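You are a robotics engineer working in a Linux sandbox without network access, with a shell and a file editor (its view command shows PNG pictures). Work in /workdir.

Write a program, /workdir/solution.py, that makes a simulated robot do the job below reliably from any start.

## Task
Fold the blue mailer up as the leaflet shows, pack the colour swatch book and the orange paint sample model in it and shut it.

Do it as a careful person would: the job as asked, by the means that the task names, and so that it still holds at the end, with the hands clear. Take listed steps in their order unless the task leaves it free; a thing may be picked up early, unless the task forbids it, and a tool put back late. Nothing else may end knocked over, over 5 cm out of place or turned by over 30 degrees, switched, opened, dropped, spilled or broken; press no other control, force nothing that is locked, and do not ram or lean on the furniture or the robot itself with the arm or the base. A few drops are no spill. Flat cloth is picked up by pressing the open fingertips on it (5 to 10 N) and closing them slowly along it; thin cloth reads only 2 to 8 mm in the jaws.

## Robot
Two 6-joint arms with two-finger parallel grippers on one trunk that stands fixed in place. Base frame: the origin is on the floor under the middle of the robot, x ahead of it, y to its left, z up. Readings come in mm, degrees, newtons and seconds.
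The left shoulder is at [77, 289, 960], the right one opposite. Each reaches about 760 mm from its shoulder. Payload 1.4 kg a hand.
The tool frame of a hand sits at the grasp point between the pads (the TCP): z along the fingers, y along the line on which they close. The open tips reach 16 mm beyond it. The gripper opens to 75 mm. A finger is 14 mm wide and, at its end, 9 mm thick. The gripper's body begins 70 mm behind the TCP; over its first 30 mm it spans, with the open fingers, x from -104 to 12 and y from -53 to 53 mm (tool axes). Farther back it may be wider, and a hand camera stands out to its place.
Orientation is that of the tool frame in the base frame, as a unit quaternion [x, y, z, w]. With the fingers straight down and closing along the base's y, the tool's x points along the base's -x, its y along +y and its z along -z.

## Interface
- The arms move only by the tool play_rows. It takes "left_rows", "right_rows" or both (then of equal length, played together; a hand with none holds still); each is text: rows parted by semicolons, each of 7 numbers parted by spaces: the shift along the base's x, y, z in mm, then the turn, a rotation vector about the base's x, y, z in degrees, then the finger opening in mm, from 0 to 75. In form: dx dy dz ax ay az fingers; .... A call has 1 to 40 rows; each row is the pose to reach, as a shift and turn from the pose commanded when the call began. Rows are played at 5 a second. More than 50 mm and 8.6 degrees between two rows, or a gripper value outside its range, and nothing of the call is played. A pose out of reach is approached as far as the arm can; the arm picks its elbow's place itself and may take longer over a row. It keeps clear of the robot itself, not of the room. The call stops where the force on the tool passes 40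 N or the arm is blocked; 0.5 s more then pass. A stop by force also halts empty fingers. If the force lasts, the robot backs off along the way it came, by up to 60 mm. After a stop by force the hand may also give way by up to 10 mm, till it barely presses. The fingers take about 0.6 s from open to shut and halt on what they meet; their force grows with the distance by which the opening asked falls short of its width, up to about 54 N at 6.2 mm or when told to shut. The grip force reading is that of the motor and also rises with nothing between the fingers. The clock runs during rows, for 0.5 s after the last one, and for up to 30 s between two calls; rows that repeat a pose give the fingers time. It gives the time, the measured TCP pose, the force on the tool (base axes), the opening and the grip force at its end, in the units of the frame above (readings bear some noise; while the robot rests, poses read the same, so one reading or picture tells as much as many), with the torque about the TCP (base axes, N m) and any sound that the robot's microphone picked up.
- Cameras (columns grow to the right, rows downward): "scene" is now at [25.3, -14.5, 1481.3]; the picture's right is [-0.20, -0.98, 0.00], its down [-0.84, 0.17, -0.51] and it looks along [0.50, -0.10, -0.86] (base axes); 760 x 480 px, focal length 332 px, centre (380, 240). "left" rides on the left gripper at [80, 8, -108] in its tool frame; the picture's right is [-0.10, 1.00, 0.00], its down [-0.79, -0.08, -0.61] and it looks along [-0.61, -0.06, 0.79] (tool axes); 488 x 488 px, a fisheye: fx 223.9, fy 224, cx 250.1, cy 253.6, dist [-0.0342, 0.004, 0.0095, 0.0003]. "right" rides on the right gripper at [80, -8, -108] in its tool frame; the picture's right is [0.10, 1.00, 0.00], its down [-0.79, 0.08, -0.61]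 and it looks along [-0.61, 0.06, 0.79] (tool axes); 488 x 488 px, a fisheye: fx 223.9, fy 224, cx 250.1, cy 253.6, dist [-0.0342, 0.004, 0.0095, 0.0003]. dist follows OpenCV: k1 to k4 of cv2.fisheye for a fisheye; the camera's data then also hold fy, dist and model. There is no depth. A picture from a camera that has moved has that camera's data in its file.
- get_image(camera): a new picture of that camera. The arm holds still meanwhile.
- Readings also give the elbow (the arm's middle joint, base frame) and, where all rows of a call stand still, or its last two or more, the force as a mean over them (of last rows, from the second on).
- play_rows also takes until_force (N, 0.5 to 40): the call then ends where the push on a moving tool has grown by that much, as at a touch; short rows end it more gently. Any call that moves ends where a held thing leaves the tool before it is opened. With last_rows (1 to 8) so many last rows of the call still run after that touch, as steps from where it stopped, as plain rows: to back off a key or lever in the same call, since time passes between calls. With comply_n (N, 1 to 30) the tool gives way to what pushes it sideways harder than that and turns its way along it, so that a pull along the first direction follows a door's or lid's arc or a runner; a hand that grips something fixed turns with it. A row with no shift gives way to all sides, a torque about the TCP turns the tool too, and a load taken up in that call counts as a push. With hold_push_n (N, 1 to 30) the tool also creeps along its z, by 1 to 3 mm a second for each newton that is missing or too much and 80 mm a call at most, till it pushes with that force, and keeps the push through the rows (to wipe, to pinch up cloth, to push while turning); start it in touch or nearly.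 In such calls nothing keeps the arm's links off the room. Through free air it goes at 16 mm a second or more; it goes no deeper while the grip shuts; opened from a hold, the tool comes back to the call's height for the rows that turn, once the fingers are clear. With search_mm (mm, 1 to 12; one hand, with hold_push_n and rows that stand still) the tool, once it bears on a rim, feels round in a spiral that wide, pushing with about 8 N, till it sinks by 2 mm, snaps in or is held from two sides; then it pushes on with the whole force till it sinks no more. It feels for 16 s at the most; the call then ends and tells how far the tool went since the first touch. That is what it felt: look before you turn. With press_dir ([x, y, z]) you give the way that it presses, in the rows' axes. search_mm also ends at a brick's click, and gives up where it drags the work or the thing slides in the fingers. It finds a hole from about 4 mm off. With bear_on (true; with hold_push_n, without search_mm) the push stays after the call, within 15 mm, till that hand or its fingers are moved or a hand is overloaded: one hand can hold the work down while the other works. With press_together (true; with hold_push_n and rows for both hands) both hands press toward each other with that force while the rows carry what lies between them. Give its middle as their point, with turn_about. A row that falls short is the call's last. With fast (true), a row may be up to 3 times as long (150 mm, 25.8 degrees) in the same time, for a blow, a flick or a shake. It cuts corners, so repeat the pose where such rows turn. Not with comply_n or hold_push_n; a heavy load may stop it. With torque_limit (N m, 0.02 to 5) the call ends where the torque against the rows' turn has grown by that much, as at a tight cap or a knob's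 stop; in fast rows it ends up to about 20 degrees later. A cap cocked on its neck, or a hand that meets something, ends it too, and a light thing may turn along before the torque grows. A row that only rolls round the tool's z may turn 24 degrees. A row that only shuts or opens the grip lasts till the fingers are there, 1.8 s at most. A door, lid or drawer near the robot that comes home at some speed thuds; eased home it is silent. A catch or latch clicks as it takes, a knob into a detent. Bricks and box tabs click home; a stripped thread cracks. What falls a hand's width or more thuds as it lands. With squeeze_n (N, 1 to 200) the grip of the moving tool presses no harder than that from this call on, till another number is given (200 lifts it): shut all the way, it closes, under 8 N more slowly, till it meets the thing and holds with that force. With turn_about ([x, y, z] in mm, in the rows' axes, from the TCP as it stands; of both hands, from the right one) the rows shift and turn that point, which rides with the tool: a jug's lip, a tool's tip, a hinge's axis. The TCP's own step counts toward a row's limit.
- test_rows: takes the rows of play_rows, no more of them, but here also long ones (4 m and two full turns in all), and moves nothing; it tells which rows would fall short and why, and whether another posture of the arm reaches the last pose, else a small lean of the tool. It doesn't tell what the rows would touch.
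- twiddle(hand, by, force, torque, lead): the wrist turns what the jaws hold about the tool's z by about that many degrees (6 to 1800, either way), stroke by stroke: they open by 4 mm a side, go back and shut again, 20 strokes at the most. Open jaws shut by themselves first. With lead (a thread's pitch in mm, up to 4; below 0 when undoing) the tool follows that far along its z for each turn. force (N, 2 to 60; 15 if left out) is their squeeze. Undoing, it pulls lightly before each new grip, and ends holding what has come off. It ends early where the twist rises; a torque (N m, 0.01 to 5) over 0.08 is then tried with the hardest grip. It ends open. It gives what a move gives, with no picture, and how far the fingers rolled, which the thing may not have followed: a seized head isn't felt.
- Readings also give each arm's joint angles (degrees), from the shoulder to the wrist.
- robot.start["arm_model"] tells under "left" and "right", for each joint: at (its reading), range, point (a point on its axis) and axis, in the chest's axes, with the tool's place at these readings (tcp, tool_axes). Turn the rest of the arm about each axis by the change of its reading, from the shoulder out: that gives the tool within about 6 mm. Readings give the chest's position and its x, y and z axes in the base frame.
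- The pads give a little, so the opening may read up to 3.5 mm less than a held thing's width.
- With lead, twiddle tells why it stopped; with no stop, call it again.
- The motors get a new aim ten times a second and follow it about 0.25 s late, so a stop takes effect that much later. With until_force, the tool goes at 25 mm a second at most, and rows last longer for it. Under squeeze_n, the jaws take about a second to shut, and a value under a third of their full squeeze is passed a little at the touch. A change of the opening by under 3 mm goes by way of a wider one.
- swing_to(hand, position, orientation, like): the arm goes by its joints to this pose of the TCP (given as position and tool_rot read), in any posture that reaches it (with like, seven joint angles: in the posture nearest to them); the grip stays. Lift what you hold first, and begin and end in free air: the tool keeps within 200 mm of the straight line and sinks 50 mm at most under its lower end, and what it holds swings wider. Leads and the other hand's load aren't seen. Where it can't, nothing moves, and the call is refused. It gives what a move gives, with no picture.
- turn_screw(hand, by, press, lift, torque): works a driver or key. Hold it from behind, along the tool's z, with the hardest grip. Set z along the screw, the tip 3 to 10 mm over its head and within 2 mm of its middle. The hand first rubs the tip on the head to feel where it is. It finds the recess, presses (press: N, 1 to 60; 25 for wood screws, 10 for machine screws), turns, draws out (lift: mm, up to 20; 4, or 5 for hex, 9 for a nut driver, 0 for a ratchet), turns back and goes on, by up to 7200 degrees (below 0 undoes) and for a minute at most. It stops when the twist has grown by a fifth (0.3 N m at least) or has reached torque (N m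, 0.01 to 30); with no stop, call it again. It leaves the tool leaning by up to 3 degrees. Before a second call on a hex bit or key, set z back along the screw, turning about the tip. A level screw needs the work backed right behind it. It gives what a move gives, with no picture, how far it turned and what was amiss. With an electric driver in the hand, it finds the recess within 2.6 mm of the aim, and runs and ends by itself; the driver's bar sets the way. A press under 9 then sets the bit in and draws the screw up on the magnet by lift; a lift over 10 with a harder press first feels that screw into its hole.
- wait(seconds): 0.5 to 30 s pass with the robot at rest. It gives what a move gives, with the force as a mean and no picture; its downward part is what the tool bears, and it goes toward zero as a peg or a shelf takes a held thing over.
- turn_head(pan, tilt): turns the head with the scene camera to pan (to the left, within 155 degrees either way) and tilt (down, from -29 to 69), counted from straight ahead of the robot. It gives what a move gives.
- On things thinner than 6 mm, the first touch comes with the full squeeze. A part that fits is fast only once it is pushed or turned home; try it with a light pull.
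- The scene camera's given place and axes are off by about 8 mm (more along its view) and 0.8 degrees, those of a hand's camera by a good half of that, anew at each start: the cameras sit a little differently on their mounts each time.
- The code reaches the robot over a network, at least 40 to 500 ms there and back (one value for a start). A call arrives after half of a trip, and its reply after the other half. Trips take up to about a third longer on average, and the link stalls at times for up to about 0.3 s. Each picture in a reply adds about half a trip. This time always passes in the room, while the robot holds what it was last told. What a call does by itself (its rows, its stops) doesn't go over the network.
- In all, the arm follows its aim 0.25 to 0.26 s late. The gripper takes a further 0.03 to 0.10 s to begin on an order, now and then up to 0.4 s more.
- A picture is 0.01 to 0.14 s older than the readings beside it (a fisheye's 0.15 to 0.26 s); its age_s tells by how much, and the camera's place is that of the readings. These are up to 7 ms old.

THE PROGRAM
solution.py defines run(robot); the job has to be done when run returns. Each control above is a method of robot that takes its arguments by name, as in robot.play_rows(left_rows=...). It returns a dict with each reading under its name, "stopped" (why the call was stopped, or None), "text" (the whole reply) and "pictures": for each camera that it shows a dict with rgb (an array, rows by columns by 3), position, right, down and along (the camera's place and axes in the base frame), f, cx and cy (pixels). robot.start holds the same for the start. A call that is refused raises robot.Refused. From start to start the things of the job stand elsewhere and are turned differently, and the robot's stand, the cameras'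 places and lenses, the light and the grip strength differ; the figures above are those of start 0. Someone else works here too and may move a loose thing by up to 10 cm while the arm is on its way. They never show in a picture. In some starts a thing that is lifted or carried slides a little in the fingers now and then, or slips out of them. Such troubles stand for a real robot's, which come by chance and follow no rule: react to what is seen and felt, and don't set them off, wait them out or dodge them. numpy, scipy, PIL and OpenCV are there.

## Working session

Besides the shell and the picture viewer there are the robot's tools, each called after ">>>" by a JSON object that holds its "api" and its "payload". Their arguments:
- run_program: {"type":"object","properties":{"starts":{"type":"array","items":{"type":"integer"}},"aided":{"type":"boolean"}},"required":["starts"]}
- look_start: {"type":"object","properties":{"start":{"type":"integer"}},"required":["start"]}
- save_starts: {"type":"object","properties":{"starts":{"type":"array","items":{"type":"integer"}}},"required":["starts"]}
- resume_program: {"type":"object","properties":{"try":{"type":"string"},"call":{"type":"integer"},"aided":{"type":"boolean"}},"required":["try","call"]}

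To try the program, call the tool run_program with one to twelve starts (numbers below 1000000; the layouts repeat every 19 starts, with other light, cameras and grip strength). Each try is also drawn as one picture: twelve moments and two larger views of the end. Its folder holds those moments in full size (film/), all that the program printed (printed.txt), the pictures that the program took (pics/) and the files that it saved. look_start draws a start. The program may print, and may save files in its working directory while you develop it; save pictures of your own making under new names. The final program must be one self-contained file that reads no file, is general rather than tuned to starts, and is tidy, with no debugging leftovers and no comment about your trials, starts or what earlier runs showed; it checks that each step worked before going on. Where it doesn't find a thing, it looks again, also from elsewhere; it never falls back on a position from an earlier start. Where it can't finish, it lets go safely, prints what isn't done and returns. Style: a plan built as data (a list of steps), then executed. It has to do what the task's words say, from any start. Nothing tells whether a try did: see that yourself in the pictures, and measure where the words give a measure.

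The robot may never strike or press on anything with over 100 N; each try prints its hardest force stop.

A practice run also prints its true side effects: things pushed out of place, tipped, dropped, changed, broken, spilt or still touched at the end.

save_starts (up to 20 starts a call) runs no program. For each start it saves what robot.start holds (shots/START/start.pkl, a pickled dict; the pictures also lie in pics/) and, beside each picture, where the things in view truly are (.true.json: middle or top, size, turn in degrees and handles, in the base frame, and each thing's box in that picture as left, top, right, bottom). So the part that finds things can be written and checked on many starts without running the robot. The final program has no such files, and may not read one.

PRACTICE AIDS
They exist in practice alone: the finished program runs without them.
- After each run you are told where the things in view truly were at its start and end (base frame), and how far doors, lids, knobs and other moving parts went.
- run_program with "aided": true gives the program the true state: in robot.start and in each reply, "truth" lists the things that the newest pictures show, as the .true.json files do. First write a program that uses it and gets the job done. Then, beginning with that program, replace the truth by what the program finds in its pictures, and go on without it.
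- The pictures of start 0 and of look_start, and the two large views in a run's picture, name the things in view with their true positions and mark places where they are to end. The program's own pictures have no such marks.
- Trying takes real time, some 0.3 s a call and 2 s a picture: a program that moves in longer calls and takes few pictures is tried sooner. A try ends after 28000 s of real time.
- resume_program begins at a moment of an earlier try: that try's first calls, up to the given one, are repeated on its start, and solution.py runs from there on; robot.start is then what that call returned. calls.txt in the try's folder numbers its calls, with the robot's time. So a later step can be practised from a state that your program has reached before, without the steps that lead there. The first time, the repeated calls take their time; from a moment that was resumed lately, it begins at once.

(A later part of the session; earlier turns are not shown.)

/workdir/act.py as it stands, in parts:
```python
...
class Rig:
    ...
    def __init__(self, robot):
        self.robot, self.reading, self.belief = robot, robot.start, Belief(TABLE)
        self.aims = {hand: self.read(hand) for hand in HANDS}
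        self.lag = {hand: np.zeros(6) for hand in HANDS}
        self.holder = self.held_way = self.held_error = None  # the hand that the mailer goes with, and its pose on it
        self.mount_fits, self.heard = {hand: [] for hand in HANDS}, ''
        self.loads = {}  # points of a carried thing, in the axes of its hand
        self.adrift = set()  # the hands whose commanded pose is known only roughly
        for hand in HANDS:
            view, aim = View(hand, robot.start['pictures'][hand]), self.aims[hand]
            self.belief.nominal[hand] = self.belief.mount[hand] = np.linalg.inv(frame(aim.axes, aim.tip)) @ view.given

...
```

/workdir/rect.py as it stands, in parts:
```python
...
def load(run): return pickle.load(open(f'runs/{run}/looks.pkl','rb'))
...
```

```bash
cd /workdir; cat ways.py
```

```text
from act import *

# ---------------------------------------------------------------- hand poses of the folds
# Poses at one side of the mailer are worked out for its left side; Way.on mirrors them.

SCOOP = 47  # a finger at this angle slides in under a raised edge
HOLD, LID_HOLD = 13, 11  # the forces with which the holding hand keeps the mailer on the table
# Creases spring back to about 0.6 of the angle that they were held at, so they are bent well beyond square.
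FRONT_FOLD, BACK_RAISE, BACK_FOLD, EAR_FOLD, WING_FOLD = 150, 104, 152, 146, 155
FLAP_RAISE, FLAP_FOLD, LID_TUCKED = 83, 120, 66
UPRIGHT = 94
OFF_LID = 6  # a hand in the mailer leans this far from the lid
LID_BACK = -12  # this takes the wing out of the way of the hand at the back ear
WALL_LOW = 70  # walls that lean out this far lift their ears clear of the rising side
GRIP = {'front': 25, 'lid': 87, 'flap': 28}  # how far from the crease the fingertips hold
WALL_GRIP, LID_GRIP, FLAP_GRIP = GRIP.values()


def straddle(hinge, inside, lean, gap, press=0):
    """One fingertip on the card inside a crease, the other one beyond the panel's edge."""
    return hinge.way(-inside, CARD / 2 + hinge.corner, 90 + lean, gap, press, pad=1)


def handle_ways(hinge):
    return [straddle(hinge, 9, -2, 75), straddle(hinge, 9, -2, 75).but(55 * Z), straddle(hinge, 5, 38, 56),
            hinge.way(hinge.width + 12, 4, SCOOP, 40, pad=-1), hinge.way(hinge.width + 14, 30, SCOOP, 40, pad=-1),
            hinge.grip(SCOOP, hinge.width - 20)]


def hinges(name, hand, along, slants, angles=None):
    """Ways to hold a panel toward the hand's own side, leaning to that side, with the gripper's body off the table."""
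    return [Hinge(name, -along * SIGN[hand], -slant * SIGN[hand], flip, angles)
            for slant in slants for flip in (1, -1) if slant * SIGN[hand] * flip > -25]


def lid_hinges(hand, back, flat=True):
    """Ways to pinch the lid over the flap's corner, clear of the wing."""
    return [Hinge('lid', -along * SIGN[hand], -slant * SIGN[hand], -SIGN[hand], {'back': back})
            for along, slant in ((36, 32), (36, 42), (54, 64), (54, 75))[:4 if flat else 2]]


def flap_hinges(hand):
    return [Hinge('flap', -25 * SIGN[hand], -slant * SIGN[hand], -SIGN[hand], {'back': 88}) for slant in (32, 45)]


def presser(hinge, press=0):
    """Shut fingers that reach over the front wall and keep the base down."""
    return hinge.way(-38, CARD / 2 + hinge.corner, 70, 0, press).but(-.5 * hinge.origin[0] * X)


def under_flap(toward, angle):
    """A finger that raises the back wall, the lid and the flap as one, by the flap's edge."""
    point = (-48, np.interp(angle, [0, 90], [232, 214]))
    way = touching(panel_frames({'back': angle}), 'flap', point, leaning(toward, 50))
    return way.but(max(9 - way.at[2], 0) * Z)


def behind_ear(end, wall, angle):
    """A finger that folds an ear in, while the hand keeps clear of the lid's wing and of the other ear."""
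    if end == 'front':
        height, axes = -78, leaning(np.interp(angle, [20, 70, 100, 144], [192, 220, 220, 208]), 52, 210)
    else:
        toward = np.interp(angle, [0, 45, 80, 115, 146], [200, 222, 238, 252, 257])
        height, axes = 82, leaning(toward, np.interp(angle, [0, 45, 80, 115, 146], [54, 53, 44, 35, 32]))
    name = f'left {end} ear'
    return touching(panel_frames({end: wall, name: angle}), name, (-122, height), axes)


def at_side(x, z, tilt, gap=0, forward=1, pad=0):
    return Way(vec(x, -12, z), spin(29 * forward * X) @ leaning(180, tilt), gap, 0, pad)


def under_side(angle):
    """A finger that raises the side's three panels as one."""
    return at_side(-88.3 - 100 * cos(angle) - 4 * sin(angle), 100 * sin(angle) - 4 * cos(angle),
                   np.interp(angle, [30, 90], [48, 20]), forward=np.interp(angle, [30, 80], [0, 1]))


def rolling(angle):
    """One finger rolls the inner wall over, while the other one stays outside the outer wall."""
    x, z = -85 + 42 * sin(angle) - 2 * cos(angle), 61 + 42 * cos(angle) + 2 * sin(angle)
    outer = np.interp(angle, [115, 160], [-108, -91])
    return at_side(x, z, np.interp(angle, [0, 90], [20, 0]), 0 if angle < 40 else x - outer, pad=-1)


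def ear_ways(end):
    return [behind_ear(end, 87, angle) for angle in (-15, 60, EAR_FOLD)] + [behind_ear(end, 87, -15).but(vec(-35, 0, 25))]


def side_ways(side):
    return [way.on(side) for way in (*ear_ways('front'), at_side(-235, 10, 48, forward=0), under_side(60), under_side(90))]


def roll_ways(side):
    ways = [under_side(25).but(-30 * X), under_side(60), under_side(90), *map(rolling, (45, 90, 178)), at_side(-85, 90, 0)]
    return [way.on(side) for way in ways]


def behind_wing(angles, angle):
    axes = leaning(np.interp(angle, [20, 155], [182, 240]), 52)
    return touching(panel_frames({**angles, 'left wing': angle}), 'left wing', (-118, 172), axes)


def over_lid(option, tilt, at, gap, front, press=0):
    """Fingers that close from the front to the back; at is the tip of the front (1) or the rear one (-1)."""
    slant, flip = option
    turn = spin(tilt * X)
    return Way(at + turn @ Z * 6.7 * abs(sin(slant)), turn @ leaning(180, slant, 90 * flip), gap, press, -front * flip)


def astride(option, back, lid, flap, spare=0):
    """One fingertip on the flap and one on the lid: the gap between them sets the angle of the flap."""
    frames, tilt = panel_frames({'back': back, 'lid': lid, 'flap': flap}), np.clip(back + lid - 100, -8, 24)
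    front, normal = into(frames['flap'], (0, 212 + VARIANT['r'], -CARD / 2)), frames['lid'][:3, 2]
    gap = (into(frames['lid'], (0, 212, -CARD / 2)) - front) @ normal / (spin(tilt * X) @ Y @ normal)
    return over_lid(option, tilt, front, min(gap + spare, 75), 1)


def shutting(option, lid, press=0, gap=75):
    """The rear fingertip on the lid, the front one clear of the front wall."""
    return over_lid(option, -4, into(panel_frames({'back': 90, 'lid': lid})['lid'], (0, 184, -CARD / 2)), gap, -1, press)


def backstop(option, press=0):
    """Shut fingers that stand on the table before the front wall."""
    toward, turn = option
    return Way(vec(0, -54.5 - 6.9 * abs(cos(toward)), .6), leaning(toward, 48, toward + turn), 0, press)


def item_grip(option, at, yaw, gap=0, roll=0):
    """Fingers across a thing that lies along the azimuth yaw, leaning toward the camera's side."""
    slant, turn = option
    return Way(at + 6.7 * abs(sin(slant)) * Z, spin(roll * X) @ leaning(yaw + turn, slant, yaw + turn - 90), gap)


def place_frame(place, height=TABLE + CARD / 2):
    return frame(spin(Z * place[2]), vec(*place[:2], height))


def reach_room(hand, places, ways):
    """For each place of the mailer, the least room that the poses leave to the arm's limits."""
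    turns = Rotation.from_euler('z', places[:, 2:], degrees=True).as_matrix()[:, None]
    tips = (turns @ vec(*[way.tip for way in ways])[..., None])[..., 0]
    tips += np.c_[places[:, :2], np.full(len(places), TABLE)][:, None]
    return solve_joints(hand, tips, turns @ vec(*[way.axes for way in ways]))[1].min(1)


class Need(NamedTuple):
    """Poses that a hand has to reach, in one of several ways."""
    hand: str
    ways: object
    options: list = (None,)
    limit: object = None  # the room that anything else leaves, for an option and the places

    def rooms(self, places):
        rooms = np.array([reach_room(self.hand, places, self.ways(option)) for option in self.options])
        return np.minimum(rooms, [self.limit(option, places) for option in self.options]) if self.limit else rooms

    def best(self, place):
        return self.options[self.rooms(place[None]).argmax()]


class Grip(NamedTuple):
    """A pinch by which a hand can carry the mailer."""
    hand: str
    hinge: Hinge
    angle: float
    radius: float

    @property
    def way(self):
        return self.hinge.grip(self.angle, self.radius)

    @property
    def entry(self):
        return self.way.but(back=self.hinge.depth(self.radius) + 26)


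def plan_move(here, grips, held, hold, needs, crowding, renew):
    """The cheapest way to a place at which the needs are met, by carrying the mailer and changing grip.

    held is the number of the present grip and hold the need of the grip to end with; either may be None.
    With renew, the present grip will not do for that.
    Gives the way as pairs of a grip's number (or None) and a place, and the room left at its end.
    """
    spans = [here[k] + 15 * np.arange(min(-((here[k] - low) // 15), 0), max((high - here[k]) // 15, 0) + 1)
             for k, (low, high) in enumerate(((290, 545), (-75, 380)))] + [here[2] + np.arange(0, 360, 10)]
    places = np.stack(np.meshgrid(*spans, indexing='ij'), -1)
    cells, places = np.arange(places[..., 0].size).reshape(places.shape[:3]), places.reshape(-1, 3)
    start, crowded, count = abs(places - here).sum(1).argmin(), crowding(places), len(places)
    usable = np.flatnonzero(crowded < crowded[start] + 45)
    links = [(cells[:-1], cells[1:], .3), (cells[:, :-1], cells[:, 1:], .3), (cells, np.roll(cells, 1, 2), .5)]

    def spread(rooms, chosen):
        full = np.full(count, -99.)
        full[chosen] = rooms
        return full

    work, chosen = np.full(count, 99.), usable
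    for need in needs:
        work = np.minimum(work, spread(need.rooms(places[chosen]).max(0), chosen))
        chosen = np.flatnonzero(work >= min(work.max(), 10) - 30)
    rooms, edges = np.full((len(grips) + 1, count), -99.), []
    rooms[-1] = -99 if hold else work
    for number, grip in enumerate(grips):
        carrying = spread(reach_room(grip.hand, places[usable], [grip.way]), usable)
        carrying[start] = max(carrying[start], 1.1) if number == held else carrying[start]
        strain, able = .15 * np.maximum(10 - carrying, 0) + .04 * crowded, np.flatnonzero(carrying > 1)
        for a, b, cost in links:
            a, b = (ends[(carrying[a] > 1) & (carrying[b] > 1)] for ends in (a, b))
            edges.append((a + number * count, b + number * count, cost + (strain[a] + strain[b]) / 2))
        entering = np.minimum(reach_room(grip.hand, places[able], [grip.entry]), carrying[able])
        doors = able[entering > -1]
        edges.append((doors + number * count, doors + len(grips) * count, 5 + np.maximum(8 - entering[entering > -1], 0)))
        if hold and hold.hand == grip.hand and (not renew if number == held else grip.hinge in hold.options):
            holding = reach_room(grip.hand, places[chosen], hold.ways(grip.hinge))
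            rooms[number] = np.minimum(work, spread(holding, chosen))
    a, b, cost = map(np.concatenate, zip(*edges))
    effort, before = dijkstra(coo_matrix((cost, (a, b)), (rooms.size, rooms.size)), directed=False,
                              indices=start + count * (len(grips) if held is None else held), return_predecessors=True)
    route = [(effort + (np.maximum(15 - rooms, 0) + 3 * np.maximum(6 - rooms, 0) + .4 * crowded).ravel()).argmin()]
    while before[route[0]] >= 0:
        route.insert(0, before[route[0]])
    return [(node // count if node // count < len(grips) else None, places[node % count]) for node in route], rooms.flat[route[-1]]


def front_need(hand):
    return Need(hand, lambda hinge: handle_ways(hinge) + [hinge.grip(90, 40)], hinges('front', hand, 55, (-30, -15, 0, 15, 30)))


def wall_need(hand, *angles, rise=0):
    """To hold the front wall at these angles, and to lift the mailer at the first one."""
    return Need(hand, lambda hinge: [hinge.grip(angle, WALL_GRIP) for angle in angles] +
                [hinge.grip(angles[0], WALL_GRIP).but(rise * Z)], hinges('front', hand, 55, (20, 32)))


def by_lid(hinge, back, lid, press=0):
    """The pinch on the lid, with the back wall and the lid at these angles."""
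    return hinge.at({'back': back}).grip(lid, LID_GRIP, 0, press)


def lid_need(hand, *angles, flat=True, rise=0, least=0):
    """To hold the lid with the back wall and the lid at these pairs of angles, and to lift the mailer at the first."""
    return Need(hand, lambda hinge: [by_lid(hinge, *pair) for pair in angles] + [by_lid(hinge, *angles[0]).but(rise * Z)],
                [hinge for hinge in lid_hinges(hand, 88, flat) if abs(hinge.slant) > least])


def back_needs(hand):
    def pusher(toward):
        ways = [under_flap(toward, angle) for angle in (0, 45, 90, BACK_RAISE)]
        return [way.on(OTHER[hand]) for way in (*ways, ways[0].but(-50 * X + 30 * Z))]

    return [wall_need(hand, 45, WALL_LOW, rise=100),
            Need(hand, lambda hinge: [presser(hinge), presser(hinge).but(70 * Z)], hinges('front', hand, 55, (0,))),
            Need(OTHER[hand], pusher, (160, 175, 190)),
            Need(OTHER[hand], lambda hinge: [Grip('', hinge, 0, LID_GRIP).entry], lid_hinges(OTHER[hand], 50))]


VARIANT = {}


def back_ear_needs(side):
    return [lid_need(OTHER[side], (76, 0), (87, LID_BACK)), Need(side, lambda _: [way.on(side) for way in ear_ways('back')])]


def side_needs(side, second):
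    hold = lid_need(OTHER[side], (88, 0), rise=70) if second else wall_need(OTHER[side], WALL_LOW, 89, rise=65)
    return [hold, Need(side, lambda _: side_ways(side))]


def roll_needs(side):
    return [lid_need(OTHER[side], (76, 0), (UPRIGHT, 0), least=40), Need(side, lambda _: roll_ways(side))]


def wing_needs(side, angles):
    return [lid_need(OTHER[side], (88, 0), flat=False),
            Need(side, lambda _: [behind_wing(angles, angle).but(out * X).on(side)
                                  for angle, out in ((-20, -45), (-20, 0), (60, 0), (WING_FOLD, 0))])]


def pack_need(hand, middle, yaw, rest):
    """To pick a thing up, clear of the mailer, and to set it down in it. Options are the grips for both."""
    def picks(option):
        return [item_grip(option[0], middle + (up - TABLE) * Z, yaw) for up in (-4, 70)]

    def limit(option, places):
        pick = picks(option)[0]
        hull = (HAND_BODY @ pick.axes.T + pick.tip)[:, :2] - places[:, None, :2]
        c, s = cos(places[:, 2:]), sin(places[:, 2:])
        beside = np.maximum(abs(c * hull[..., 0] + s * hull[..., 1]) - 130, abs(c * hull[..., 1] - s * hull[..., 0] - 5) - 60)
        return np.minimum((beside.min(1) - 15) / 2, reach_room(hand, np.zeros((1, 3)), picks(option))) - abs(option[0][0]) / 8

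    options = [((slant, a), (slant, b)) for slant in (-8, 0, 15, 30) for a in (0, 180) for b in (0, 180)]
    options = [option for option in options if reach_room(hand, np.zeros((1, 3)), picks(option))[0] > 0] or options
    return Need(hand, lambda option: [item_grip(option[1], rest + shift, 0, 0, OFF_LID) for shift in (0, vec(0, -35, 85))], options, limit)


def flap_need(hand):
    return Need(hand, lambda hinge: [hinge.grip(angle, FLAP_GRIP) for angle in (0, 45, FLAP_RAISE)] +
                [hinge.grip(55, FLAP_GRIP).but(back=55), hinge.at({'back': 88, 'lid': VARIANT['soft']}).grip(FLAP_RAISE - VARIANT['soft'], FLAP_GRIP)],
                flap_hinges(hand))


def tuck_need(hand):
    def ways(option):
        poses = [astride(option, 88, *pair) for pair in ((0, 45), (0, FLAP_FOLD), (30, FLAP_FOLD), (LID_TUCKED, FLAP_FOLD))]
        return [way.on(hand) for way in (*poses, poses[0].but(35 * Z), shutting(option, 70), shutting(option, 90))]

    return Need(hand, ways, [(slant * flip, flip) for slant in (-10, 0, 10, 20, 30) for flip in (1, -1)],
                lambda option, places: np.full(len(places), 25 - abs(option[0] - 10 * option[1]) / 3))


def backstop_need(hand):
    return Need(hand, lambda option: [backstop(option).but(shift).on(hand) for shift in (0, vec(0, -35, 45))],
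                list(itertools.product((265, 245, 225), (0, 180))))
```

```bash
cd /workdir; sed -n 1,290p job.py
```

```text
from ways import *

# ---------------------------------------------------------------- the job

ITEMS = {'book': vec(115, 36, 16), 'model': vec(100, 42, 19)}


class Job(Rig):
    def __init__(self, robot):
        super().__init__(robot)
        self.hinge = self.radius = self.angle = self.rise = None
        self.done = set()

    def look(self, camera):
        self.track()
        share = self.belief.fit(self.view(camera))
        self.anchor()
        return share

    def note(self, tag, hand=None):
        pass

    def expect(self, name, angle, spread):
        self.belief.assume(Belief.CREASE[name], angle, spread)

    def crease(self, name):
        return self.belief.angles[name]

    def back_off(self):
        """Lets go and takes both hands away."""
        holder, self.holder = self.holder, None
        hands = sorted(HANDS, key=lambda hand: hand == holder)
        for hand in hands:
            with suppress(Trouble):
                self.regain(hand)
            here, way_out = self.read(hand), self.hinge.depth(self.radius) + 24 if hand == holder else 70
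            if here.tip[2] < TABLE + 170 or hand == holder:
                here = here._replace(gap=30 if hand == holder else min(75, here.gap + 14 * (here.gap > 1)))
                with suppress(Trouble):
                    self.play(hand, [here] * 3, squeeze_n=200)
                with suppress(Trouble):
                    self.play(hand, [here._replace(tip=here.tip + 10 * Z - way_out * here.axes[:, 2])])
        for hand in hands * 2:
            with suppress(Trouble):
                self.park(hand)
        self.belief.doubt(Belief.PLACE, vec(10, 10, 5))

    # ------------------------------------------------------------ choosing where to work

    def grips(self):
        """The pinches by which the mailer can be carried as it is now."""
        front, back, lid = (self.crease(name) for name in ('front', 'back', 'lid'))
        grips = [Grip(self.holder, self.hinge, self.angle, self.radius)] if self.holder else []
        for hand in HANDS:
            if min(self.crease(side + ' wing') for side in HANDS) > 50:
                grips += [Grip(hand, hinge, self.crease('flap'), FLAP_GRIP) for hinge in flap_hinges(hand)]
                continue
            if min(self.crease(side + ' outer') for side in HANDS) < 80:
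                grips += [Grip(hand, hinge, max(front, SCOOP), WALL_GRIP) for hinge in wall_need(hand, 0).options]
            if back > 38:
                grips += [Grip(hand, hinge, lid, LID_GRIP) for hinge in lid_hinges(hand, back, self.crease(hand + ' wing') < 20)]
        return grips

    def room(self, needs):
        return min((need.rooms(self.belief.place[None]).max() for need in needs), default=99)

    def prospect(self, need):
        """How well a need can be met here or at a place nearby."""
        moves = lattice([(-90, 90), (-180, 180), (-60, 60)], 30)
        places = self.belief.place + moves
        return (np.minimum(need.rooms(places).max(0), 14) - abs(moves) @ vec(.02, .02, .05) - .4 * self.crowding(places)).max()

    def settle(self, hold, *needs, any_grip=False):
        """Brings the mailer to where these needs are met, and has it held as asked or not at all."""
        for _ in range(5):
            self.track()
            grips, held = self.grips(), 0 if self.holder else None
            fit = bool(hold) and self.holder == hold.hand and (
                any_grip or self.hinge in hold.options and self.radius < GRIP[self.hinge.name] + 1)
            if fit and self.room([hold._replace(options=[self.hinge]), *needs]) > 10:
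                return
            route, room = plan_move(self.belief.place, grips, held, hold, needs, self.crowding, not fit)
            self.note('station %s %.0f %s' % (route[-1][1], room, [k for k, _ in itertools.groupby(n for n, _ in route)]))
            if room < -4:
                raise Trouble('there is no place at which the hands reach the work')
            carried = [place for _, place in itertools.takewhile(lambda stop: stop[0] == held, route)]
            if len(carried) > 1:
                self.park(OTHER[self.holder])
                self.carry(carried)
            route = route[len(carried):]
            if route and self.holder:
                self.let_go()
                route = route[1:]
            if not route:
                return
            grip = grips[route[0][0]]
            self.park(OTHER[grip.hand])
            self.pinch(grip.hand, grip.hinge, grip.radius, SCOOP if grip.hinge.name == 'front' else -90)
        raise Trouble('the mailer does not come to its place')

    # ------------------------------------------------------------ holding the mailer by a panel

    def lift_edge(self, hand, hinge, touch, first):
        """Breaks the crease of a flat panel, so that its edge stays a little off the table."""
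        def pose(lean, gap, press=0):
            return straddle(hinge, 8, lean, gap, press)

        start = pose(-2, 75)
        self.travel(hand, start.but(55 * Z))
        self.look(hand)
        self.go(hand, start.but(22 * Z))
        self.ease(hand, start.but(12 * Z))
        for _ in range(3 * touch):
            misses = self.touch_down(hand, start)
            self.note('touch %s' % np.round(misses, 1), hand)
            self.go(hand, start.but(9 * Z), steady=True)
            if np.abs(misses).max() < 4:
                break
        self.ease(hand, start.but(6 * Z), start.but(3 * Z))
        self.go(hand, start.but(press=2), *[pose(first, 75, 20)] * 2, steady=True, shift=10)

        def squeezing(lean, width):
            way = pose(lean, width, 20)
            return way._replace(at=way.tip, pad=0, gap=0)

        self.go(hand, *[squeezing(first, hinge.width + 8)] * 3, steady=True, squeeze_n=12)
        width = self.opening(hand)
        self.note('squeezed %.1f' % self.reading[hand + '_finger_force'], hand)
        if width > hinge.width + (1 if touch else -5):
            ways = [squeezing(lean, width) for lean in steps(first + 1.5, 40, 5)]
            ways = ways[:5] + [way for way in ways[5:] if reach_room(hand, self.belief.place[None], [way])[0] > 2]
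            with suppress(Trouble):
                self.go(hand, *ways, *ways[-1:] * 6, steady=True)
            self.note('lift %.1f' % self.reading[hand + '_finger_force'], hand)
            lean = np.arcsin(self.where(hand).axes[:, 2] @ hinge.out) / RAD
            with suppress(Trouble):
                self.go(hand, pose(lean, 75, 8), pose(.6 * lean, 75, 4), pose(.3 * lean, 75), turn=5, squeeze_n=200)
            self.go(hand, pose(0, 75).but(45 * Z))
            self.expect(hinge.name, 20, 8)
        else:
            self.go(hand, squeezing(0, width).but(press=0), squeezing(0, width).but(20 * Z, press=0), start.but(45 * Z), squeeze_n=200)
        self.belief.doubt(Belief.PLACE, vec(6, 6, 3))

    def scoop(self, hand, hinge):
        """Pinches a panel whose edge is a little off the table."""
        self.travel(hand, hinge.way(hinge.width + 14, 30, SCOOP, 40, pad=-1))
        self.look(hand)
        rest = min(self.crease(hinge.name), SCOOP)
        over = np.clip((hinge.width * sin(rest) - 6 - hinge.corner) / sin(SCOOP) + hinge.corner, 6, 24)

        def lower_finger(angle, gap=None):
            gap = over * np.tan((SCOOP - angle) * RAD) + CARD if gap is None else gap
            return hinge.way(hinge.width * cos(angle) - over * cos(SCOOP), hinge.width * sin(angle) - over * sin(SCOOP) - 1,
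                             SCOOP, gap, pad=-1)

        start = lower_finger(rest, 40)
        self.go(hand, start.but(26 * hinge.out + 12 * Z))
        self.ease(hand, start.but(24 * hinge.out + 4 * Z), start.but(14 * hinge.out + Z), start)
        self.note('scoop %.0f' % over, hand)
        self.go(hand, lower_finger(rest, lower_finger(rest).gap + 8), *map(lower_finger, np.linspace(rest, SCOOP, 5)),
                *[lower_finger(SCOOP, 0)] * 3, steady=True, shift=15)
        self.grasped(hand, hinge, SCOOP, hinge.width - over)

    def pinch(self, hand, hinge, radius, least=-90):
        """Pinches a panel that stands up."""
        depth = hinge.depth(radius)
        self.travel(hand, hinge.at(self.belief.angles).grip(max(self.crease(hinge.name), least), radius, 44).but(back=depth + 26))
        self.look(hand)
        hinge, angle = hinge.at(self.belief.angles), max(self.crease(hinge.name), least)
        self.go(hand, hinge.grip(angle, radius, 40).but(back=depth + 10), hinge.grip(angle, radius, 30),
                *[hinge.grip(angle, radius)] * 3)
        self.grasped(hand, hinge, angle, radius)

    def take(self, hand, hinge):
        """Pinches a panel next to the table, flat or raised."""
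        for attempt in range(4):
            if self.crease(hinge.name) > 42:
                return self.pinch(hand, hinge, hinge.width - 36, SCOOP)
            if self.crease(hinge.name) > (23, 23, 17, 11)[attempt]:
                return self.scoop(hand, hinge)
            flat = self.crease(hinge.name) < 4
            self.lift_edge(hand, hinge, flat, VARIANT['lean'][attempt] if flat else -4.5)
            self.look(hand)
        raise Trouble(f'the {hinge.name} panel stays flat')

    def grasped(self, hand, hinge, angle, radius):
        self.note('pinch', hand)
        if self.opening(hand) < .8:
            raise Trouble(f'the {hand} hand missed the {hinge.name} panel')
        self.holder, self.hinge, self.radius, self.angle, self.rise = hand, hinge, radius, angle, 0
        self.held_way = hinge.grip(angle, radius)
        self.anchor()
        self.held_error *= (*hinge.line[:2], 0)  # the pinch draws the card into line with the fingers

    def bend(self, angle, press=0, rise=0, under=None):
        """Turns the held panel about its crease, and the panel that bears it to the angle under."""
        def hinge(bearing):
            return self.hinge.at({**self.hinge.angles, parent: bearing})

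        parent = PANELS[self.hinge.name].parent
        start = vec(self.hinge.angles.get(parent, 0), self.angle, self.rise)
        end = vec(start[0] if under is None else under, angle, rise)
        way = hinge(end[0]).grip(angle, self.radius)
        self.go(self.holder, *[hinge(b).grip(a, self.radius, 0, min(press, 4)).but(up * Z) for b, a, up in steps(start, end, 6, 6, 20)],
                *[way.but(rise * Z, press=press)] * 2)
        self.hinge, self.angle, self.rise, self.held_way = hinge(end[0]), angle, rise, way
        self.expect(self.hinge.name, angle, 4)
        if under is not None:
            self.expect(parent, under, 4)

    def swing_lid(self, back, lid=0, press=0, rise=0):
        self.bend(lid, press, rise, back)

    def carry(self, places):
        places = vec(*places[:1] * 2, *places, *places[-1:] * 2)
        places[:, 2] = np.unwrap(places[:, 2], period=360)
        places = (places[:-2] + places[1:-1] + places[2:]) / 3 - places[0] + self.held_place()
        poses = [place_frame(place, self.belief.mean[Belief.HEIGHT]) for place in places]
        self.play(self.holder, [self.aim(self.holder, self.held_way.but(4 * Z), pose) for pose in poses] +
                  [self.aim(self.holder, self.held_way, poses[-1])] * 2)
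        self.track()
        self.belief.doubt(Belief.PLACE, vec(4, 4, 2))

    def let_go(self, angle=None):
        hand, hinge, radius, angle = self.holder, self.hinge, self.radius, angle or self.angle
        self.bend(angle)
        self.track()
        self.go(hand, *[hinge.grip(angle, radius, gap) for gap in (8, 22, 30, 30)])
        self.holder = None
        self.go(hand, hinge.grip(angle, radius, 30).but(back=hinge.depth(radius) + 24))
        self.expect(hinge.name, angle, 8)
        self.belief.doubt(Belief.PLACE, vec(3, 3, 1.5))
        return hand

    # ------------------------------------------------------------ the folds

    def fold_front(self):
        hand = max(HANDS, key=lambda h: front_need(h).rooms(self.belief.place[None]).max())
        self.take(hand, front_need(hand).best(self.belief.place))
        self.bend(80)
        self.settle(wall_need(hand, 70, 110, FRONT_FOLD + 3), any_grip=True)
        self.bend(FRONT_FOLD, 5)
        self.wait(8)
        self.note('over', hand)
        self.bend(80)

    def fold_back(self, hand=LEFT):
        """Raises the back wall with one hand, while the other one keeps the base down."""
        def pose(angle):
            return under_flap(toward, angle).on(side)

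        side, needs = OTHER[hand], back_needs(hand)
        self.settle(*needs)
        hinge, toward = (need.best(self.belief.place) for need in needs[1:3])
        outward = -SIGN[side] * X
        self.travel(side, pose(0).but(65 * outward + 35 * Z))
        self.look(side)
        self.bend(45, rise=100)
        self.go(side, pose(0).but(50 * outward + 12 * Z), pose(0).but(8 * Z))
        self.ease(side, pose(0))
        self.let_go(WALL_LOW)
        self.travel(hand, presser(hinge).but(65 * Z))
        self.go(hand, presser(hinge).but(20 * Z))
        self.go(hand, presser(hinge, 4), presser(hinge, HOLD), presser(hinge, HOLD), shift=12)
        self.note('press', hand)
        with suppress(Trouble):
            for angle in steps(10, BACK_RAISE, 12):
                self.ease(side, pose(angle))
        self.wait(5)
        self.note('back held', side)
        self.go(side, *map(pose, steps(angle - 8, 35, 10)), pose(35).but(70 * outward))
        self.go(hand, presser(hinge, 3), presser(hinge).but(65 * Z))
        self.expect('back', 50, 8)
        self.belief.doubt(Belief.PLACE, vec(5, 5, 3))
        self.look(side)

    def set_back(self, hand=RIGHT):
        """Bends the back wall far over, so that it stays up."""
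        self.settle(lid_need(hand, (60, 0), (80, 0)))
        self.swing_lid(80)
        self.settle(lid_need(hand, (80, 0), (115, 0), (BACK_FOLD, -5)))
        self.swing_lid(BACK_FOLD, -5, 4)
        self.wait(9)
        self.note('back over', hand)
        self.swing_lid(80)

    def hold_side(self, side):
        self.settle(*side_needs(side, self.crease(OTHER[side] + ' outer') > 80))

    def lean_out(self, side, angle, press=0, rise=0):
```

```bash
cd /workdir; sed -n 290,540p job.py
```

```text
    def lean_out(self, side, angle, press=0, rise=0):
        """Leans the front wall out, unless the other side already holds it upright."""
        if self.hinge.name == 'lid':
            self.swing_lid(88, 0, .6 * press, rise)
        else:
            self.bend(angle, press, rise)

    def fold_ear(self, side, end):
        def pose(angle, out=0, up=0):
            return behind_ear(end, self.crease(end), angle).but(vec(-out, 0, up)).on(side)

        if end == 'back':
            self.settle(*back_ear_needs(side))
            self.swing_lid(87, LID_BACK * (self.crease(OTHER[side] + ' outer') < 80), 6)
        else:
            self.hold_side(side)
            self.lean_out(side, 88, LID_HOLD)
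        self.travel(side, pose(-15, 45, 20))
        self.look(side)
        start = max(self.crease(f'{side} {end} ear') - 25, -15)
        self.go(side, pose(start, 25), pose(start))
        self.ease(side, *map(pose, steps(start + 5, EAR_FOLD, 16)))
        self.wait(7)
        self.note('ear held', side)
        self.ease(side, pose(EAR_FOLD - 25), pose(EAR_FOLD - 55), keep=.5)
        self.go(side, *map(pose, steps(EAR_FOLD - 55, 45, 15)), pose(45, 25, 10), pose(45, 50, 30))
        self.expect(f'{side} {end} ear', 80, 10)
        if end == 'back':
            self.swing_lid(86 if self.crease(OTHER[side] + ' outer') > 80 else 74, 5)
        self.look(side)

    def raise_side(self, side):
        def beside(x, z):
            return at_side(x, z, 48, forward=0).on(side)

        self.hold_side(side)
        self.travel(side, beside(-240, 35))
        self.look(side)
        self.lean_out(side, 70, rise=70)
        self.go(side, beside(-235, 18), beside(-188, 18))
        self.lean_out(side, 76, press=LID_HOLD)
        self.ease(side, *[under_side(a).on(side) for a in steps(15, 65, 11)])
        self.lean_out(side, 90, HOLD)
        self.ease(side, *[under_side(a).on(side) for a in steps(65, 92, 13)])
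        self.wait(3)
        self.note('side up', side)
        self.go(side, *[under_side(a).on(side) for a in steps(90, 28, 12)], under_side(28).but(-30 * X).on(side))
        for name, angle, spread in (('outer', 48, 8), ('top', 3, 4), ('inner', 2, 3)):
            self.expect(f'{side} {name}', angle, spread)
        self.look(side)

    def roll_side(self, side):
        def stroke(z, gap=0, press=0):
            return at_side(-85, z, 0, gap).but(press=press).on(side)

        self.settle(*roll_needs(side))
        self.swing_lid(UPRIGHT, -3, 5)
        start = min(self.crease(side + ' outer') - 20, 40)
        self.travel(side, under_side(start).but(-30 * X).on(side))
        self.look(side)
        self.note('upright', side)
        self.go(side, under_side(start).on(side))
        self.ease(side, *[under_side(a).on(side) for a in steps(start + 5, 90, 13)])
        self.ease(side, *[rolling(a).on(side) for a in steps(0, 90, 16)])
        for name, angle, spread in (('outer', 88, 4), ('top', 85, 8), ('inner', 12, 6)):
            self.expect(f'{side} {name}', angle, spread)
        self.look(side)
        self.note('roll 90', side)
        self.ease(side, *[rolling(a).on(side) for a in steps(90, 160, 13)])
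        self.note('roll 160', side)
        self.heard = ''
        self.go(side, rolling(169).but(press=5).on(side), rolling(178).but(press=8).on(side), *[stroke(21, 0, 10)] * 3, steady=True, shift=8)
        self.note('closed', side)
        for squeeze in (8, 12, 18):
            if 'click' not in self.heard:
                self.go(side, stroke(19, 15), stroke(19, 15), stroke(32, 15), stroke(32, 15))
                self.go(side, *[stroke(32)] * 4, stroke(28, 0, 10), *[stroke(24, 0, 20)] * 2, squeeze_n=squeeze, shift=10)
                self.note('stroke', side)
                self.go(side, *[stroke(24, 0, 20)] * 3, squeeze_n=200)
        self.go(side, stroke(19), stroke(19, 30), stroke(19, 30), stroke(19, 30), stroke(90, 30))
        for name, angle in (('outer', 90), ('top', 87), ('inner', 93)):
            self.expect(f'{side} {name}', angle, 3)
        self.look(side)

    def pack(self, name):
        def pick(up, gap):
            return self.local(item_grip(taking, middle + (up + 5 - size[2] / 2) * Z, yaw, gap))

        def put(shift, gap=0):
            return item_grip(setting, rest + shift, 0, gap, OFF_LID)

        size, (middle, yaw) = ITEMS[name], self.find_item(name)
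        rest = vec(0, -6, CARD / 2 + 6 + (ITEMS['book'][2] if name == 'model' else 0))
        need = max((pack_need(hand, middle, yaw, rest) for hand in HANDS), key=self.prospect)
        self.settle(None, need)
        hand, (taking, setting) = need.hand, need.best(self.belief.place)
        self.park(OTHER[hand])
        self.travel(hand, pick(70, size[1] + 28))
        middle, seen = self.find_item(name, hand)
        yaw += wrap(2 * (seen - yaw)) / 2
        self.go(hand, pick(32, size[1] + 28))
        self.ease(hand, pick(24, size[1] + 28), pick(0, size[1] + 28))
        self.go(hand, *[pick(0, 0)] * 6, steady=True, squeeze_n=30)
        self.go(hand, pick(40, 0), pick(90, 0), shift=20)
        self.note('picked', hand)
        if abs(self.opening(hand) - size[1]) > 8:
            raise Trouble(f'the {name} is not in the {hand} hand')
        tip, axes = self.where(hand)[:2]
        thing = lattice([(-size[0] / 2, size[0] / 2), (-size[1] / 2, size[1] / 2), (-5, size[2] - 5)], 15)
        self.loads[hand] = thing @ spin(Z * (yaw - self.belief.place[2])).T @ axes
        self.travel(hand, put(vec(0, -35, 85)))
        self.look(hand)
        self.go(hand, put(vec(0, -8, 78)))
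        self.ease(hand, put(vec(0, -3, 70)), put(30 * Z), put(2 * Z))
        self.note('SET', hand)
        self.go(hand, *[put(up * Z, size[1] + 9) for up in (2, 2, 2, 70)], put(vec(0, -35, 95), size[1] + 9), steady=True, squeeze_n=200)
        del self.loads[hand]
        self.park(hand)

    def fold_wing(self, side):
        def pose(angle, out=0):
            return behind_wing(self.belief.angles, angle).but(-out * X).on(side)

        self.settle(*wing_needs(side, self.belief.angles))
        self.swing_lid(88, 0, 6)
        self.travel(side, pose(-20, 45))
        self.look(side)
        start = max(self.crease(f'{side} wing') - 30, -20)
        self.go(side, pose(start, 25), pose(start))
        self.ease(side, *map(pose, steps(start + 5, VARIANT['wing'], 16)))
        self.wait(7)
        self.note('wing held', side)
        self.ease(side, pose(WING_FOLD - 25), pose(WING_FOLD - 55), keep=.5)
        self.go(side, *map(pose, steps(WING_FOLD - 55, 55, 15)), pose(55, 60))
        self.expect(f'{side} wing', 92, 10)
        self.look(side)

    def fold_flap(self):
        """Breaks the flap's crease; the hand that has the best reach for it also tucks it in."""
        def needs(hand):
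            return [flap_need(hand), tuck_need(hand)] + [backstop_need(OTHER[hand])] * (VARIANT['how'] == 'B')

        hand = max(HANDS, key=lambda hand: min(map(self.prospect, needs(hand))))
        self.settle(*needs(hand))
        self.park(OTHER[hand])
        self.bend(FLAP_RAISE, 5)
        self.wait(4)
        self.note('flap held', hand)
        if VARIANT['how'] == 'G':
            self.bend(FLAP_RAISE - VARIANT['soft'], 7, under=VARIANT['soft'])
            self.note('lid held', hand)
            self.bend(50, under=-4)
        self.let_go(50)
        self.look(hand)
        if VARIANT['how'] == 'A':
            option = self.pinch_ridge(hand)
            self.wait(2)
            self.go(hand, *[astride(option, 88, 0, *pair).on(hand) for pair in ((100, 12), (75, 22), (50, 25))],
                    astride(option, 88, 0, 50, 25).but(35 * Z).on(hand))
            self.expect('flap', 62, 8)
            self.look(hand)
            self.note('ridge', hand)
            self.settle(*needs(hand))
            self.bend(FLAP_RAISE - VARIANT['soft'], 7, under=VARIANT['soft'])
            self.note('lid held', hand)
            self.bend(70, 4, under=-14)
            self.note('lid back', hand)
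            self.bend(62, under=0)
            self.let_go()
            self.look(hand)

    def pinch_ridge(self, hand):
        def pose(flap, spare):
            return astride(option, self.crease('back'), self.crease('lid'), flap, spare).on(hand)

        option = tuck_need(hand).best(self.belief.place)
        self.travel(hand, pose(self.crease('flap') - 10, 25).but(35 * Z))
        self.look(hand)
        flap = self.crease('flap')
        self.go(hand, pose(flap - 12, 25).but(12 * Z))
        for angle in steps(flap - 12, FLAP_FOLD, 14):
            self.ease(hand, pose(angle, np.interp(angle, [70, 112], [20, 0])))
            self.note('  fold %.0f' % angle, hand)
        self.expect('flap', FLAP_FOLD, 8)
        return option

    def tuck(self):
        """Pinches the ridge of lid and flap, so that the flap passes inside the front wall, and pushes the lid shut."""
        def arc(goal):
            for angle in steps(self.crease('lid'), goal, 9):
                self.ease(hand, astride(option, 90, angle, FLAP_FOLD).on(hand))
                self.note('  arc %.0f' % angle, hand)
            self.expect('lid', goal - 5, 8)
            self.belief.doubt(Belief.PLACE, vec(6, 6, 2))
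            self.look(hand)
            self.note('looked', hand)

        hand = max(HANDS, key=lambda hand: tuck_need(hand).rooms(self.belief.place[None]).max())
        other = OTHER[hand]
        if VARIANT['how'] == 'B':
            self.park(hand)
            stand = backstop(backstop_need(other).best(self.belief.place)).on(other)
            self.travel(other, stand.but(vec(0, -35, 45)))
            self.look(other)
            self.go(other, stand.but(vec(0, -20, 22)))
            self.ease(other, stand.but(vec(0, -12, 10)), stand.but(vec(0, -5, 5)), stand.but(vec(0, 1, 4)))
            self.go(other, *[stand.but(Y, press=8)] * 2, steady=True)
            self.note('backstop', other)
            self.belief.doubt(Belief.PLACE, vec(3, 3, 1))
        else:
            self.park(other)
        option = self.pinch_ridge(hand)
        self.look(hand)
        self.note('looked', hand)
        arc(34)
        if VARIANT['how'] == 'B':
            if self.crease('lid') < 24:
                arc(40)
            self.note('backstop', other)
            self.go(other, stand.but(3 * Z), stand.but(4 * Z, back=70), stand.but(-70 * Y, back=90))
            self.park(other)
        arc(LID_TUCKED + 2)
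        for extra in (6, 12):
            if self.crease('lid') < LID_TUCKED - 3:
                arc(LID_TUCKED + extra)
        self.go(hand, shutting(option, LID_TUCKED + 6, 0, self.aims[hand].gap).on(hand), steady=True, shift=8, turn=4)
        self.note('  turned', hand)
        self.go(hand, shutting(option, LID_TUCKED + 8).on(hand), steady=True, shift=6)
        self.note('  opened', hand)
        for angle in steps(LID_TUCKED + 8, 90, 9):
            self.ease(hand, shutting(option, angle).on(hand))
            self.note('  down %.0f' % angle, hand)
        self.expect('lid', 88, 8)
        self.expect('flap', 90, 15)
        self.look(hand)
        for seconds in (10, 30):
            self.go(hand, *[shutting(option, 91, 8).on(hand)] * 2)
            self.wait(seconds)
            self.note('shut', hand)
            self.go(hand, shutting(option, 91).on(hand), shutting(option, 80).on(hand), shutting(option, 55).on(hand), shift=14)
            self.wait(5)
            self.look(hand)
            self.note('off', hand)
            if self.crease('lid') > 86:
                break
            self.go(hand, *[shutting(option, a).on(hand) for a in (72, 80, 88)], shift=14)
        self.go(hand, shutting(option, 55).but(40 * Z).on(hand), shift=14)
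        self.park(hand)
```

```bash
cd /workdir; cat ev.py; echo ------; cat rect.py; echo ------; cat dry.py; echo -----; cat lg; echo ----; cat seq.py; echo; ls shots/0 shots/0/pics; cat shots/0/pics/*scene*.true.json | head -c 2500
```

```text
"""ev.py RUN... : tracking from the saved priors, without the truth"""
import sys,time
from rect import *
def prior(l):
    b=Belief(TABLE); b.mean,b.cov,b.mount,b.nominal=l['mean'].copy(),l['cov'].copy(),l['mount'],l['nominal']; return b
def truth(l):
    m=l['truth']['blue mailer']; return vec(*m['centre'][:2],m['yaw']),{k:l['truth'][v]['now'] for k,v in TRUE.items() if v in l['truth']},m['tilt']
def errs(b,l):
    p,a,t=truth(l); d=b.pose[:2,:2].T@(p[:2]-b.place[:2]); return vec(*d,wrap(p[2]-b.place[2])),{k:a[k]-b.angles[k] for k in a}
if __name__=='__main__':
  for run in sys.argv[1:]:
    M=pickle.load(open(f'runs/{run}/marks2.pkl','rb')); print('#',run)
    for l in load(run):
        b=prior(l); e0,a0=errs(b,l); sh=b.fit(View(l['cam'],l['pic'])); e,a=errs(b,l); step=([m['step'] for n,m in M.items() if n<=l['n']] or ['-'])[-1]
        print(l['n'],step,l['cam'],'%.2f'%sh,'t%d'%truth(l)[2],f'[{ints(e0)}]->[{ints(e)}]',' '.join(f'{SHORT[k]}:{a0[k]:.0f}>{a[k]:.0f}' for k in a if abs(a[k])>5 or abs(a0[k])>12),flush=True)
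------
import pickle,sys,glob
from dev import *
def load(run): return pickle.load(open(f'runs/{run}/looks.pkl','rb'))
def belief(l):
    b=Belief(TABLE); b.mean,b.cov,b.mount,b.nominal=l['mean'].copy(),l['cov'].copy(),l['mount'],l['nominal']
    m=l['truth']['blue mailer']; b.assume(Belief.PLACE,vec(*m['centre'][:2],m['yaw']),vec(.4,.4,.35))
    for k,v in TRUE.items():
        if v in l['truth']: b.assume(Belief.CREASE[k],l['truth'][v]['now'],.3)
    return b
if __name__=='__main__':
    out=[]
    for run in ('030_start61','030_start19','030_start24','030_start29','029_start24'):
        for l in load(run)[:6]:
            if l['cam']=='scene': continue
            b=belief(l); v=View(l['cam'],l['pic']); sh=b.fit(v); cam=b.camera(v)[0]
            for s in (-1,1):
                xs,ys=np.meshgrid(np.arange(70,100,.125),np.arange(-15,15,.25))
                P=into(b.pose,np.stack([s*xs,ys,0*xs+1.25],-1)); d=np.linalg.norm(P[60,90]-cam[:3,3]); px=v.project(cam,P)
                if d<260 and sh>.8 and v.holds(px).all():
                    im=np.stack([sample(v.rgb[...,c],px) for c in (2,1,0)],-1); 
                    if (im[...,0]-im[...,2]).mean()<.1: continue
                    im=(np.clip(im,0,1)**.7*255).astype(np.uint8).copy()
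                    for x in (80,85,88.3): cv2.line(im,(int((x-70)*8),0),(int((x-70)*8),12),(0,0,255),1)
                    e=out_of(b.pose,cam[:3,3]); cv2.putText(im,'%d %d %d'%(e[0]*s,e[1],e[2]),(2,115),0,.4,(0,255,255)); out.append(im)
    out=out[:16]; out+= [0*out[0]]*(-len(out)%4); cv2.imwrite('v/m.png',np.vstack([np.hstack(out[i:i+4]) for i in range(0,len(out),4)])); print(len(out))
------
"""offline kinematic dry run: python3 dry.py START..."""
import sys,os,pickle,json,traceback
from geo import *
import solution
class Fake:
    dry=True
    class Refused(Exception): pass
    def __init__(s,st):
        S=pickle.load(open(f'shots/{st%19}/start.pkl','rb')); T={}
        for c in ['scene','left','right']:
            for t in json.load(open(f'shots/{st%19}/pics/000_{c}.true.json'))['things']: T[t['name']]=t
        s.start=dict(S,truth=list(T.values())); s.r=dict(S); s.n=0; s.bad={}
    def set(s,h,p,R,g):
        q,m=solve_joints(h,p+16*R[:,2],R); w=[t.name+':%d'%t.lineno for t in traceback.extract_stack() if t.filename.endswith(('job.py','ways.py','solution.py','fm.py'))][-1]
        if m<.5 and m<s.bad.get(w,[9])[0]: s.bad[w]=(round(float(m)),h,np.round(q))
        s.r[h+'_position']=list(p); s.r[h+'_tool_rot']=Rotation.from_matrix(R).as_quat(); s.r[h+'_opening']=max(g,2)
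    def play_rows(s,**k):
        s.n+=1
        for h in HANDS:
            if h+'_rows' in k:
                h0=h
                p,R=np.array(s.r[h+'_position']),Rotation.from_quat(s.r[h+'_tool_rot']).as_matrix(); rows=[np.array(r.split(),float) for r in k[h+'_rows'].split(';')]; last=np.zeros(7)
                for v in rows:
                    assert np.linalg.norm(v[:3]-last[:3])<=50 and np.linalg.norm(rotvec(spin(v[3:6])@spin(last[3:6]).T))<=8.6,(v,last); last=v
                    s.set(h,p+v[:3],spin(v[3:6])@R,v[6])
        if k.get('squeeze_n',200)<16: s.r[h0+'_opening']=69
        s.bad.setdefault('_',None); s.bad['_']={30:h0,200:None}.get(k.get('squeeze_n'),s.bad['_'])
        if s.bad['_']: s.r[s.bad['_']+'_opening']=39
        s.r['t']+=len(rows)*.2+.8; return dict(s.r)
    def wait(s,seconds): s.r['t']+=seconds; return dict(s.r)
    def __getattr__(s,n): return lambda **k:dict(s.r)
for st in sys.argv[1:]:
    os.environ['ST']=st; f=Fake(int(st))
    try: solution.run(f)
    except Exception as e: print('FAILED',repr(e),[f'{t.name}:{t.lineno}' for t in traceback.extract_tb(e.__traceback__)[2:]])
    for k,v in [x for x in f.bad.items() if x[0]!='_'][:8]: print('  ',k,*v)
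    print(st,'dry',f.n,'calls',round(f.r['t']),'s')
-----
#!/bin/bash
# lg RUN [starts] [from-pattern] : logs of a run
R=$1; S=${2:-*}; P=${3:-.}
for s in ${S//,/ }; do for r in /workdir/runs/${R}_start$s; do echo "# $(basename $r)"; cut -c1-170 $r/log.txt | sed 's/  */ /g; s/ err\[-\?[01] -\?[01] y-\?[01]\]//; s/-0\b/0/g' | awk -v p="$P" 'f||$0~p{f=1;print}' ; done; done; date +%H:%M
----
"""seq.py RUN a b hand names...: per call pose, force, angles"""
from near import *
run,a,b,h=sys.argv[1],int(sys.argv[2]),int(sys.argv[3]),sys.argv[4]; inv={v:k for k,v in SHORT.items()}
L=pickle.load(open(f'runs/{run}/log.pkl','rb'))
for n in range(a,b+1):
    c,k,r=L[n-1]
    if 'left_position' not in r: print(n,c); continue
    pose,ang,hands=state(run,n); q,g=hands[h]; fr={k:pose@v for k,v in panel_frames(ang).items()}; res=[]
    for p,(pts,rad) in parts(h,q,g).items():
        for name,M in fr.items():
            d=polygon_distance(out_of(M,pts),PANELS[name].outline).min()-rad
            if d<float(os.environ.get('D',4)): res.append(f'{p}-{SHORT.get(name,name)}')
    o=OTHER[h]; from scipy.spatial import cKDTree
    hh=cKDTree(np.concatenate([v[0] for v in parts(o,*hands[o]).values()])).query(np.concatenate([v[0] for v in parts(h,q,g).values()]))[0].min()
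    print(n,(list(k) or ' ')[0][0],f'[{ints(out_of(pose,hand_pose(h,q)[0]))}] op{g:.0f} F[{ints(pose[:3,:3].T@r[h+"_force"])}] hh{hh:.0f}',' '.join(f'{x}={ang[inv[x]]:.0f}' for x in sys.argv[5:]),*res,r.get('heard',''))

shots/0:
pics
start.pkl

shots/0/pics:
000_left.json
000_left.png
000_left.true.json
000_right.json
000_right.png
000_right.true.json
000_scene.json
000_scene.png
000_scene.true.json
{"time_s": 0.0, "things": [{"name": "blue mailer", "centre": [473.0, 72.0, 741.0], "size": [176.0, 103.0, 3.0], "yaw": -33.0, "tilt": 0, "foot_top_z": [740.0, 743.0], "box": [282, 213, 348, 281]}, {"name": "colour swatch book", "centre": [445.0, -289.0, 752.0], "size": [115.0, 36.0, 16.0], "yaw": 86.0, "tilt": 0, "foot_top_z": [744.0, 760.0], "box": [430, 219, 476, 238]}, {"name": "blue mailer inside", "top": [475.0, 75.0, 743.0], "size": [132.0, 76.0], "yaw": -33.0}, {"name": "orange paint sample model", "centre": [521.0, -292.0, 753.0], "size": [100.0, 42.0, 19.0], "yaw": 91.0, "tilt": 0, "foot_top_z": [744.0, 763.0], "box": [426, 199, 463, 216]}, {"name": "blue mailer left wall top", "centre": [345.0, 155.0, 741.0], "moves": "turns", "axis": [0.54, 0.84, 0.0], "pivot": [348.0, 153.0, 741.0], "now": -0.0, "shut_open": [90.0, 0.0], "box": [269, 289, 306, 305]}, {"name": "blue mailer left inner wall", "centre": [317.0, 173.0, 741.0], "handles": [[298.0, 185.0, 741.0]], "moves": "turns", "axis": [0.54, 0.84, 0.0], "pivot": [342.0, 157.0, 741.0], "now": -0.0, "shut_open": [90.0, 0.0], "box": [257, 291, 304, 327]}, {"name": "blue mailer left outer wall", "centre": [373.0, 137.0, 741.0], "moves": "turns", "axis": [0.54, 0.84, 0.0], "pivot": [399.0, 120.0, 741.0], "now": -0.0, "shut_open": [90.0, 0.0], "box": [269, 267, 318, 303]}, {"name": "blue mailer left front ear", "centre":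 [339.0, 63.0, 741.0], "handles": [[327.0, 75.0, 741.0]], "moves": "turns", "axis": [0.54, 0.84, 0.0], "pivot": [357.0, 49.0, 741.0], "now": -0.0, "shut_open": [90.0, 0.0], "box": [312, 280, 341, 303]}, {"name": "blue mailer left back ear", "centre": [427.0, 198.0, 741.0], "handles": [[410.0, 204.0, 741.0]], "moves": "turns", "axis": [0.54, 0.84, 0.0], "pivot": [447.0, 188.0, 741.0], "now": 0.0, "shut_open": [90.0, 0.0], "box": [260, 258, 281, 281]}, {"name": "blue mailer front wall", "centre": [428.0, 4.0, 741.0], "moves": "turns", "axis": [-0.84, 0.54, 0.0], "pivot": [445.0, 29.0, 741.0], "now": 0.0, "shut_open": [90.0, 0.0], "box": [319, 226, 368, 288]}, {"name": "blue mailer back wall", "centre": [518.0, 141.0, 741.0], "moves": "turns", "axis": [0.84, -0.54, 0.0], "pivot": [501.0, 115.0, 741.0], "now": -0.0, "shut_open": [90.0, 0.0], "box": [262, 212, 313, 266]}, {"name": "blue mailer left lid wing", "centre": [478.0, 262.0, 741.0], "handles": [[465.0, 283.0, 741.0]], "moves": "turns", "axis": [0.54, 0.84, 0.0], "pivot": [496.0, 249.0, 741.0], "now": 0.0, "shut_open": [90.0, 0.0], "
```

```bash
cd /workdir; python3 - <<'E'
import pickle,numpy as np,cv2
ims=[]
for k in range(19):
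    s=pickle.load(open(f'shots/{k}/start.pkl','rb')); im=s['pictures']['scene']['rgb'].copy()
    im=cv2.resize(im,(456,288),interpolation=cv2.INTER_AREA); cv2.putText(im,f"{k} {s['head pan, tilt']}",(4,16),0,.5,(255,0,0),1); ims.append(im)
ims.append(ims[0]*0)
M=np.vstack([np.hstack(ims[i*4:i*4+4]) for i in range(5)])
cv2.imwrite('v/allstarts.png',M[...,::-1]); print(M.shape); print(list(s.keys()))
E
```

```text
(1440, 1824, 3)
['stopped', 'text', 't', 'left_position', 'left_tool_rot', 'left_force', 'left_torque', 'left_opening', 'left_finger_force', 'left_joint angles', 'left_elbow', 'right_position', 'right_tool_rot', 'right_force', 'right_torque', 'right_opening', 'right_finger_force', 'right_joint angles', 'right_elbow', 'chest position', 'chest axes', 'head pan, tilt', 'pictures', 'arm_model']
```

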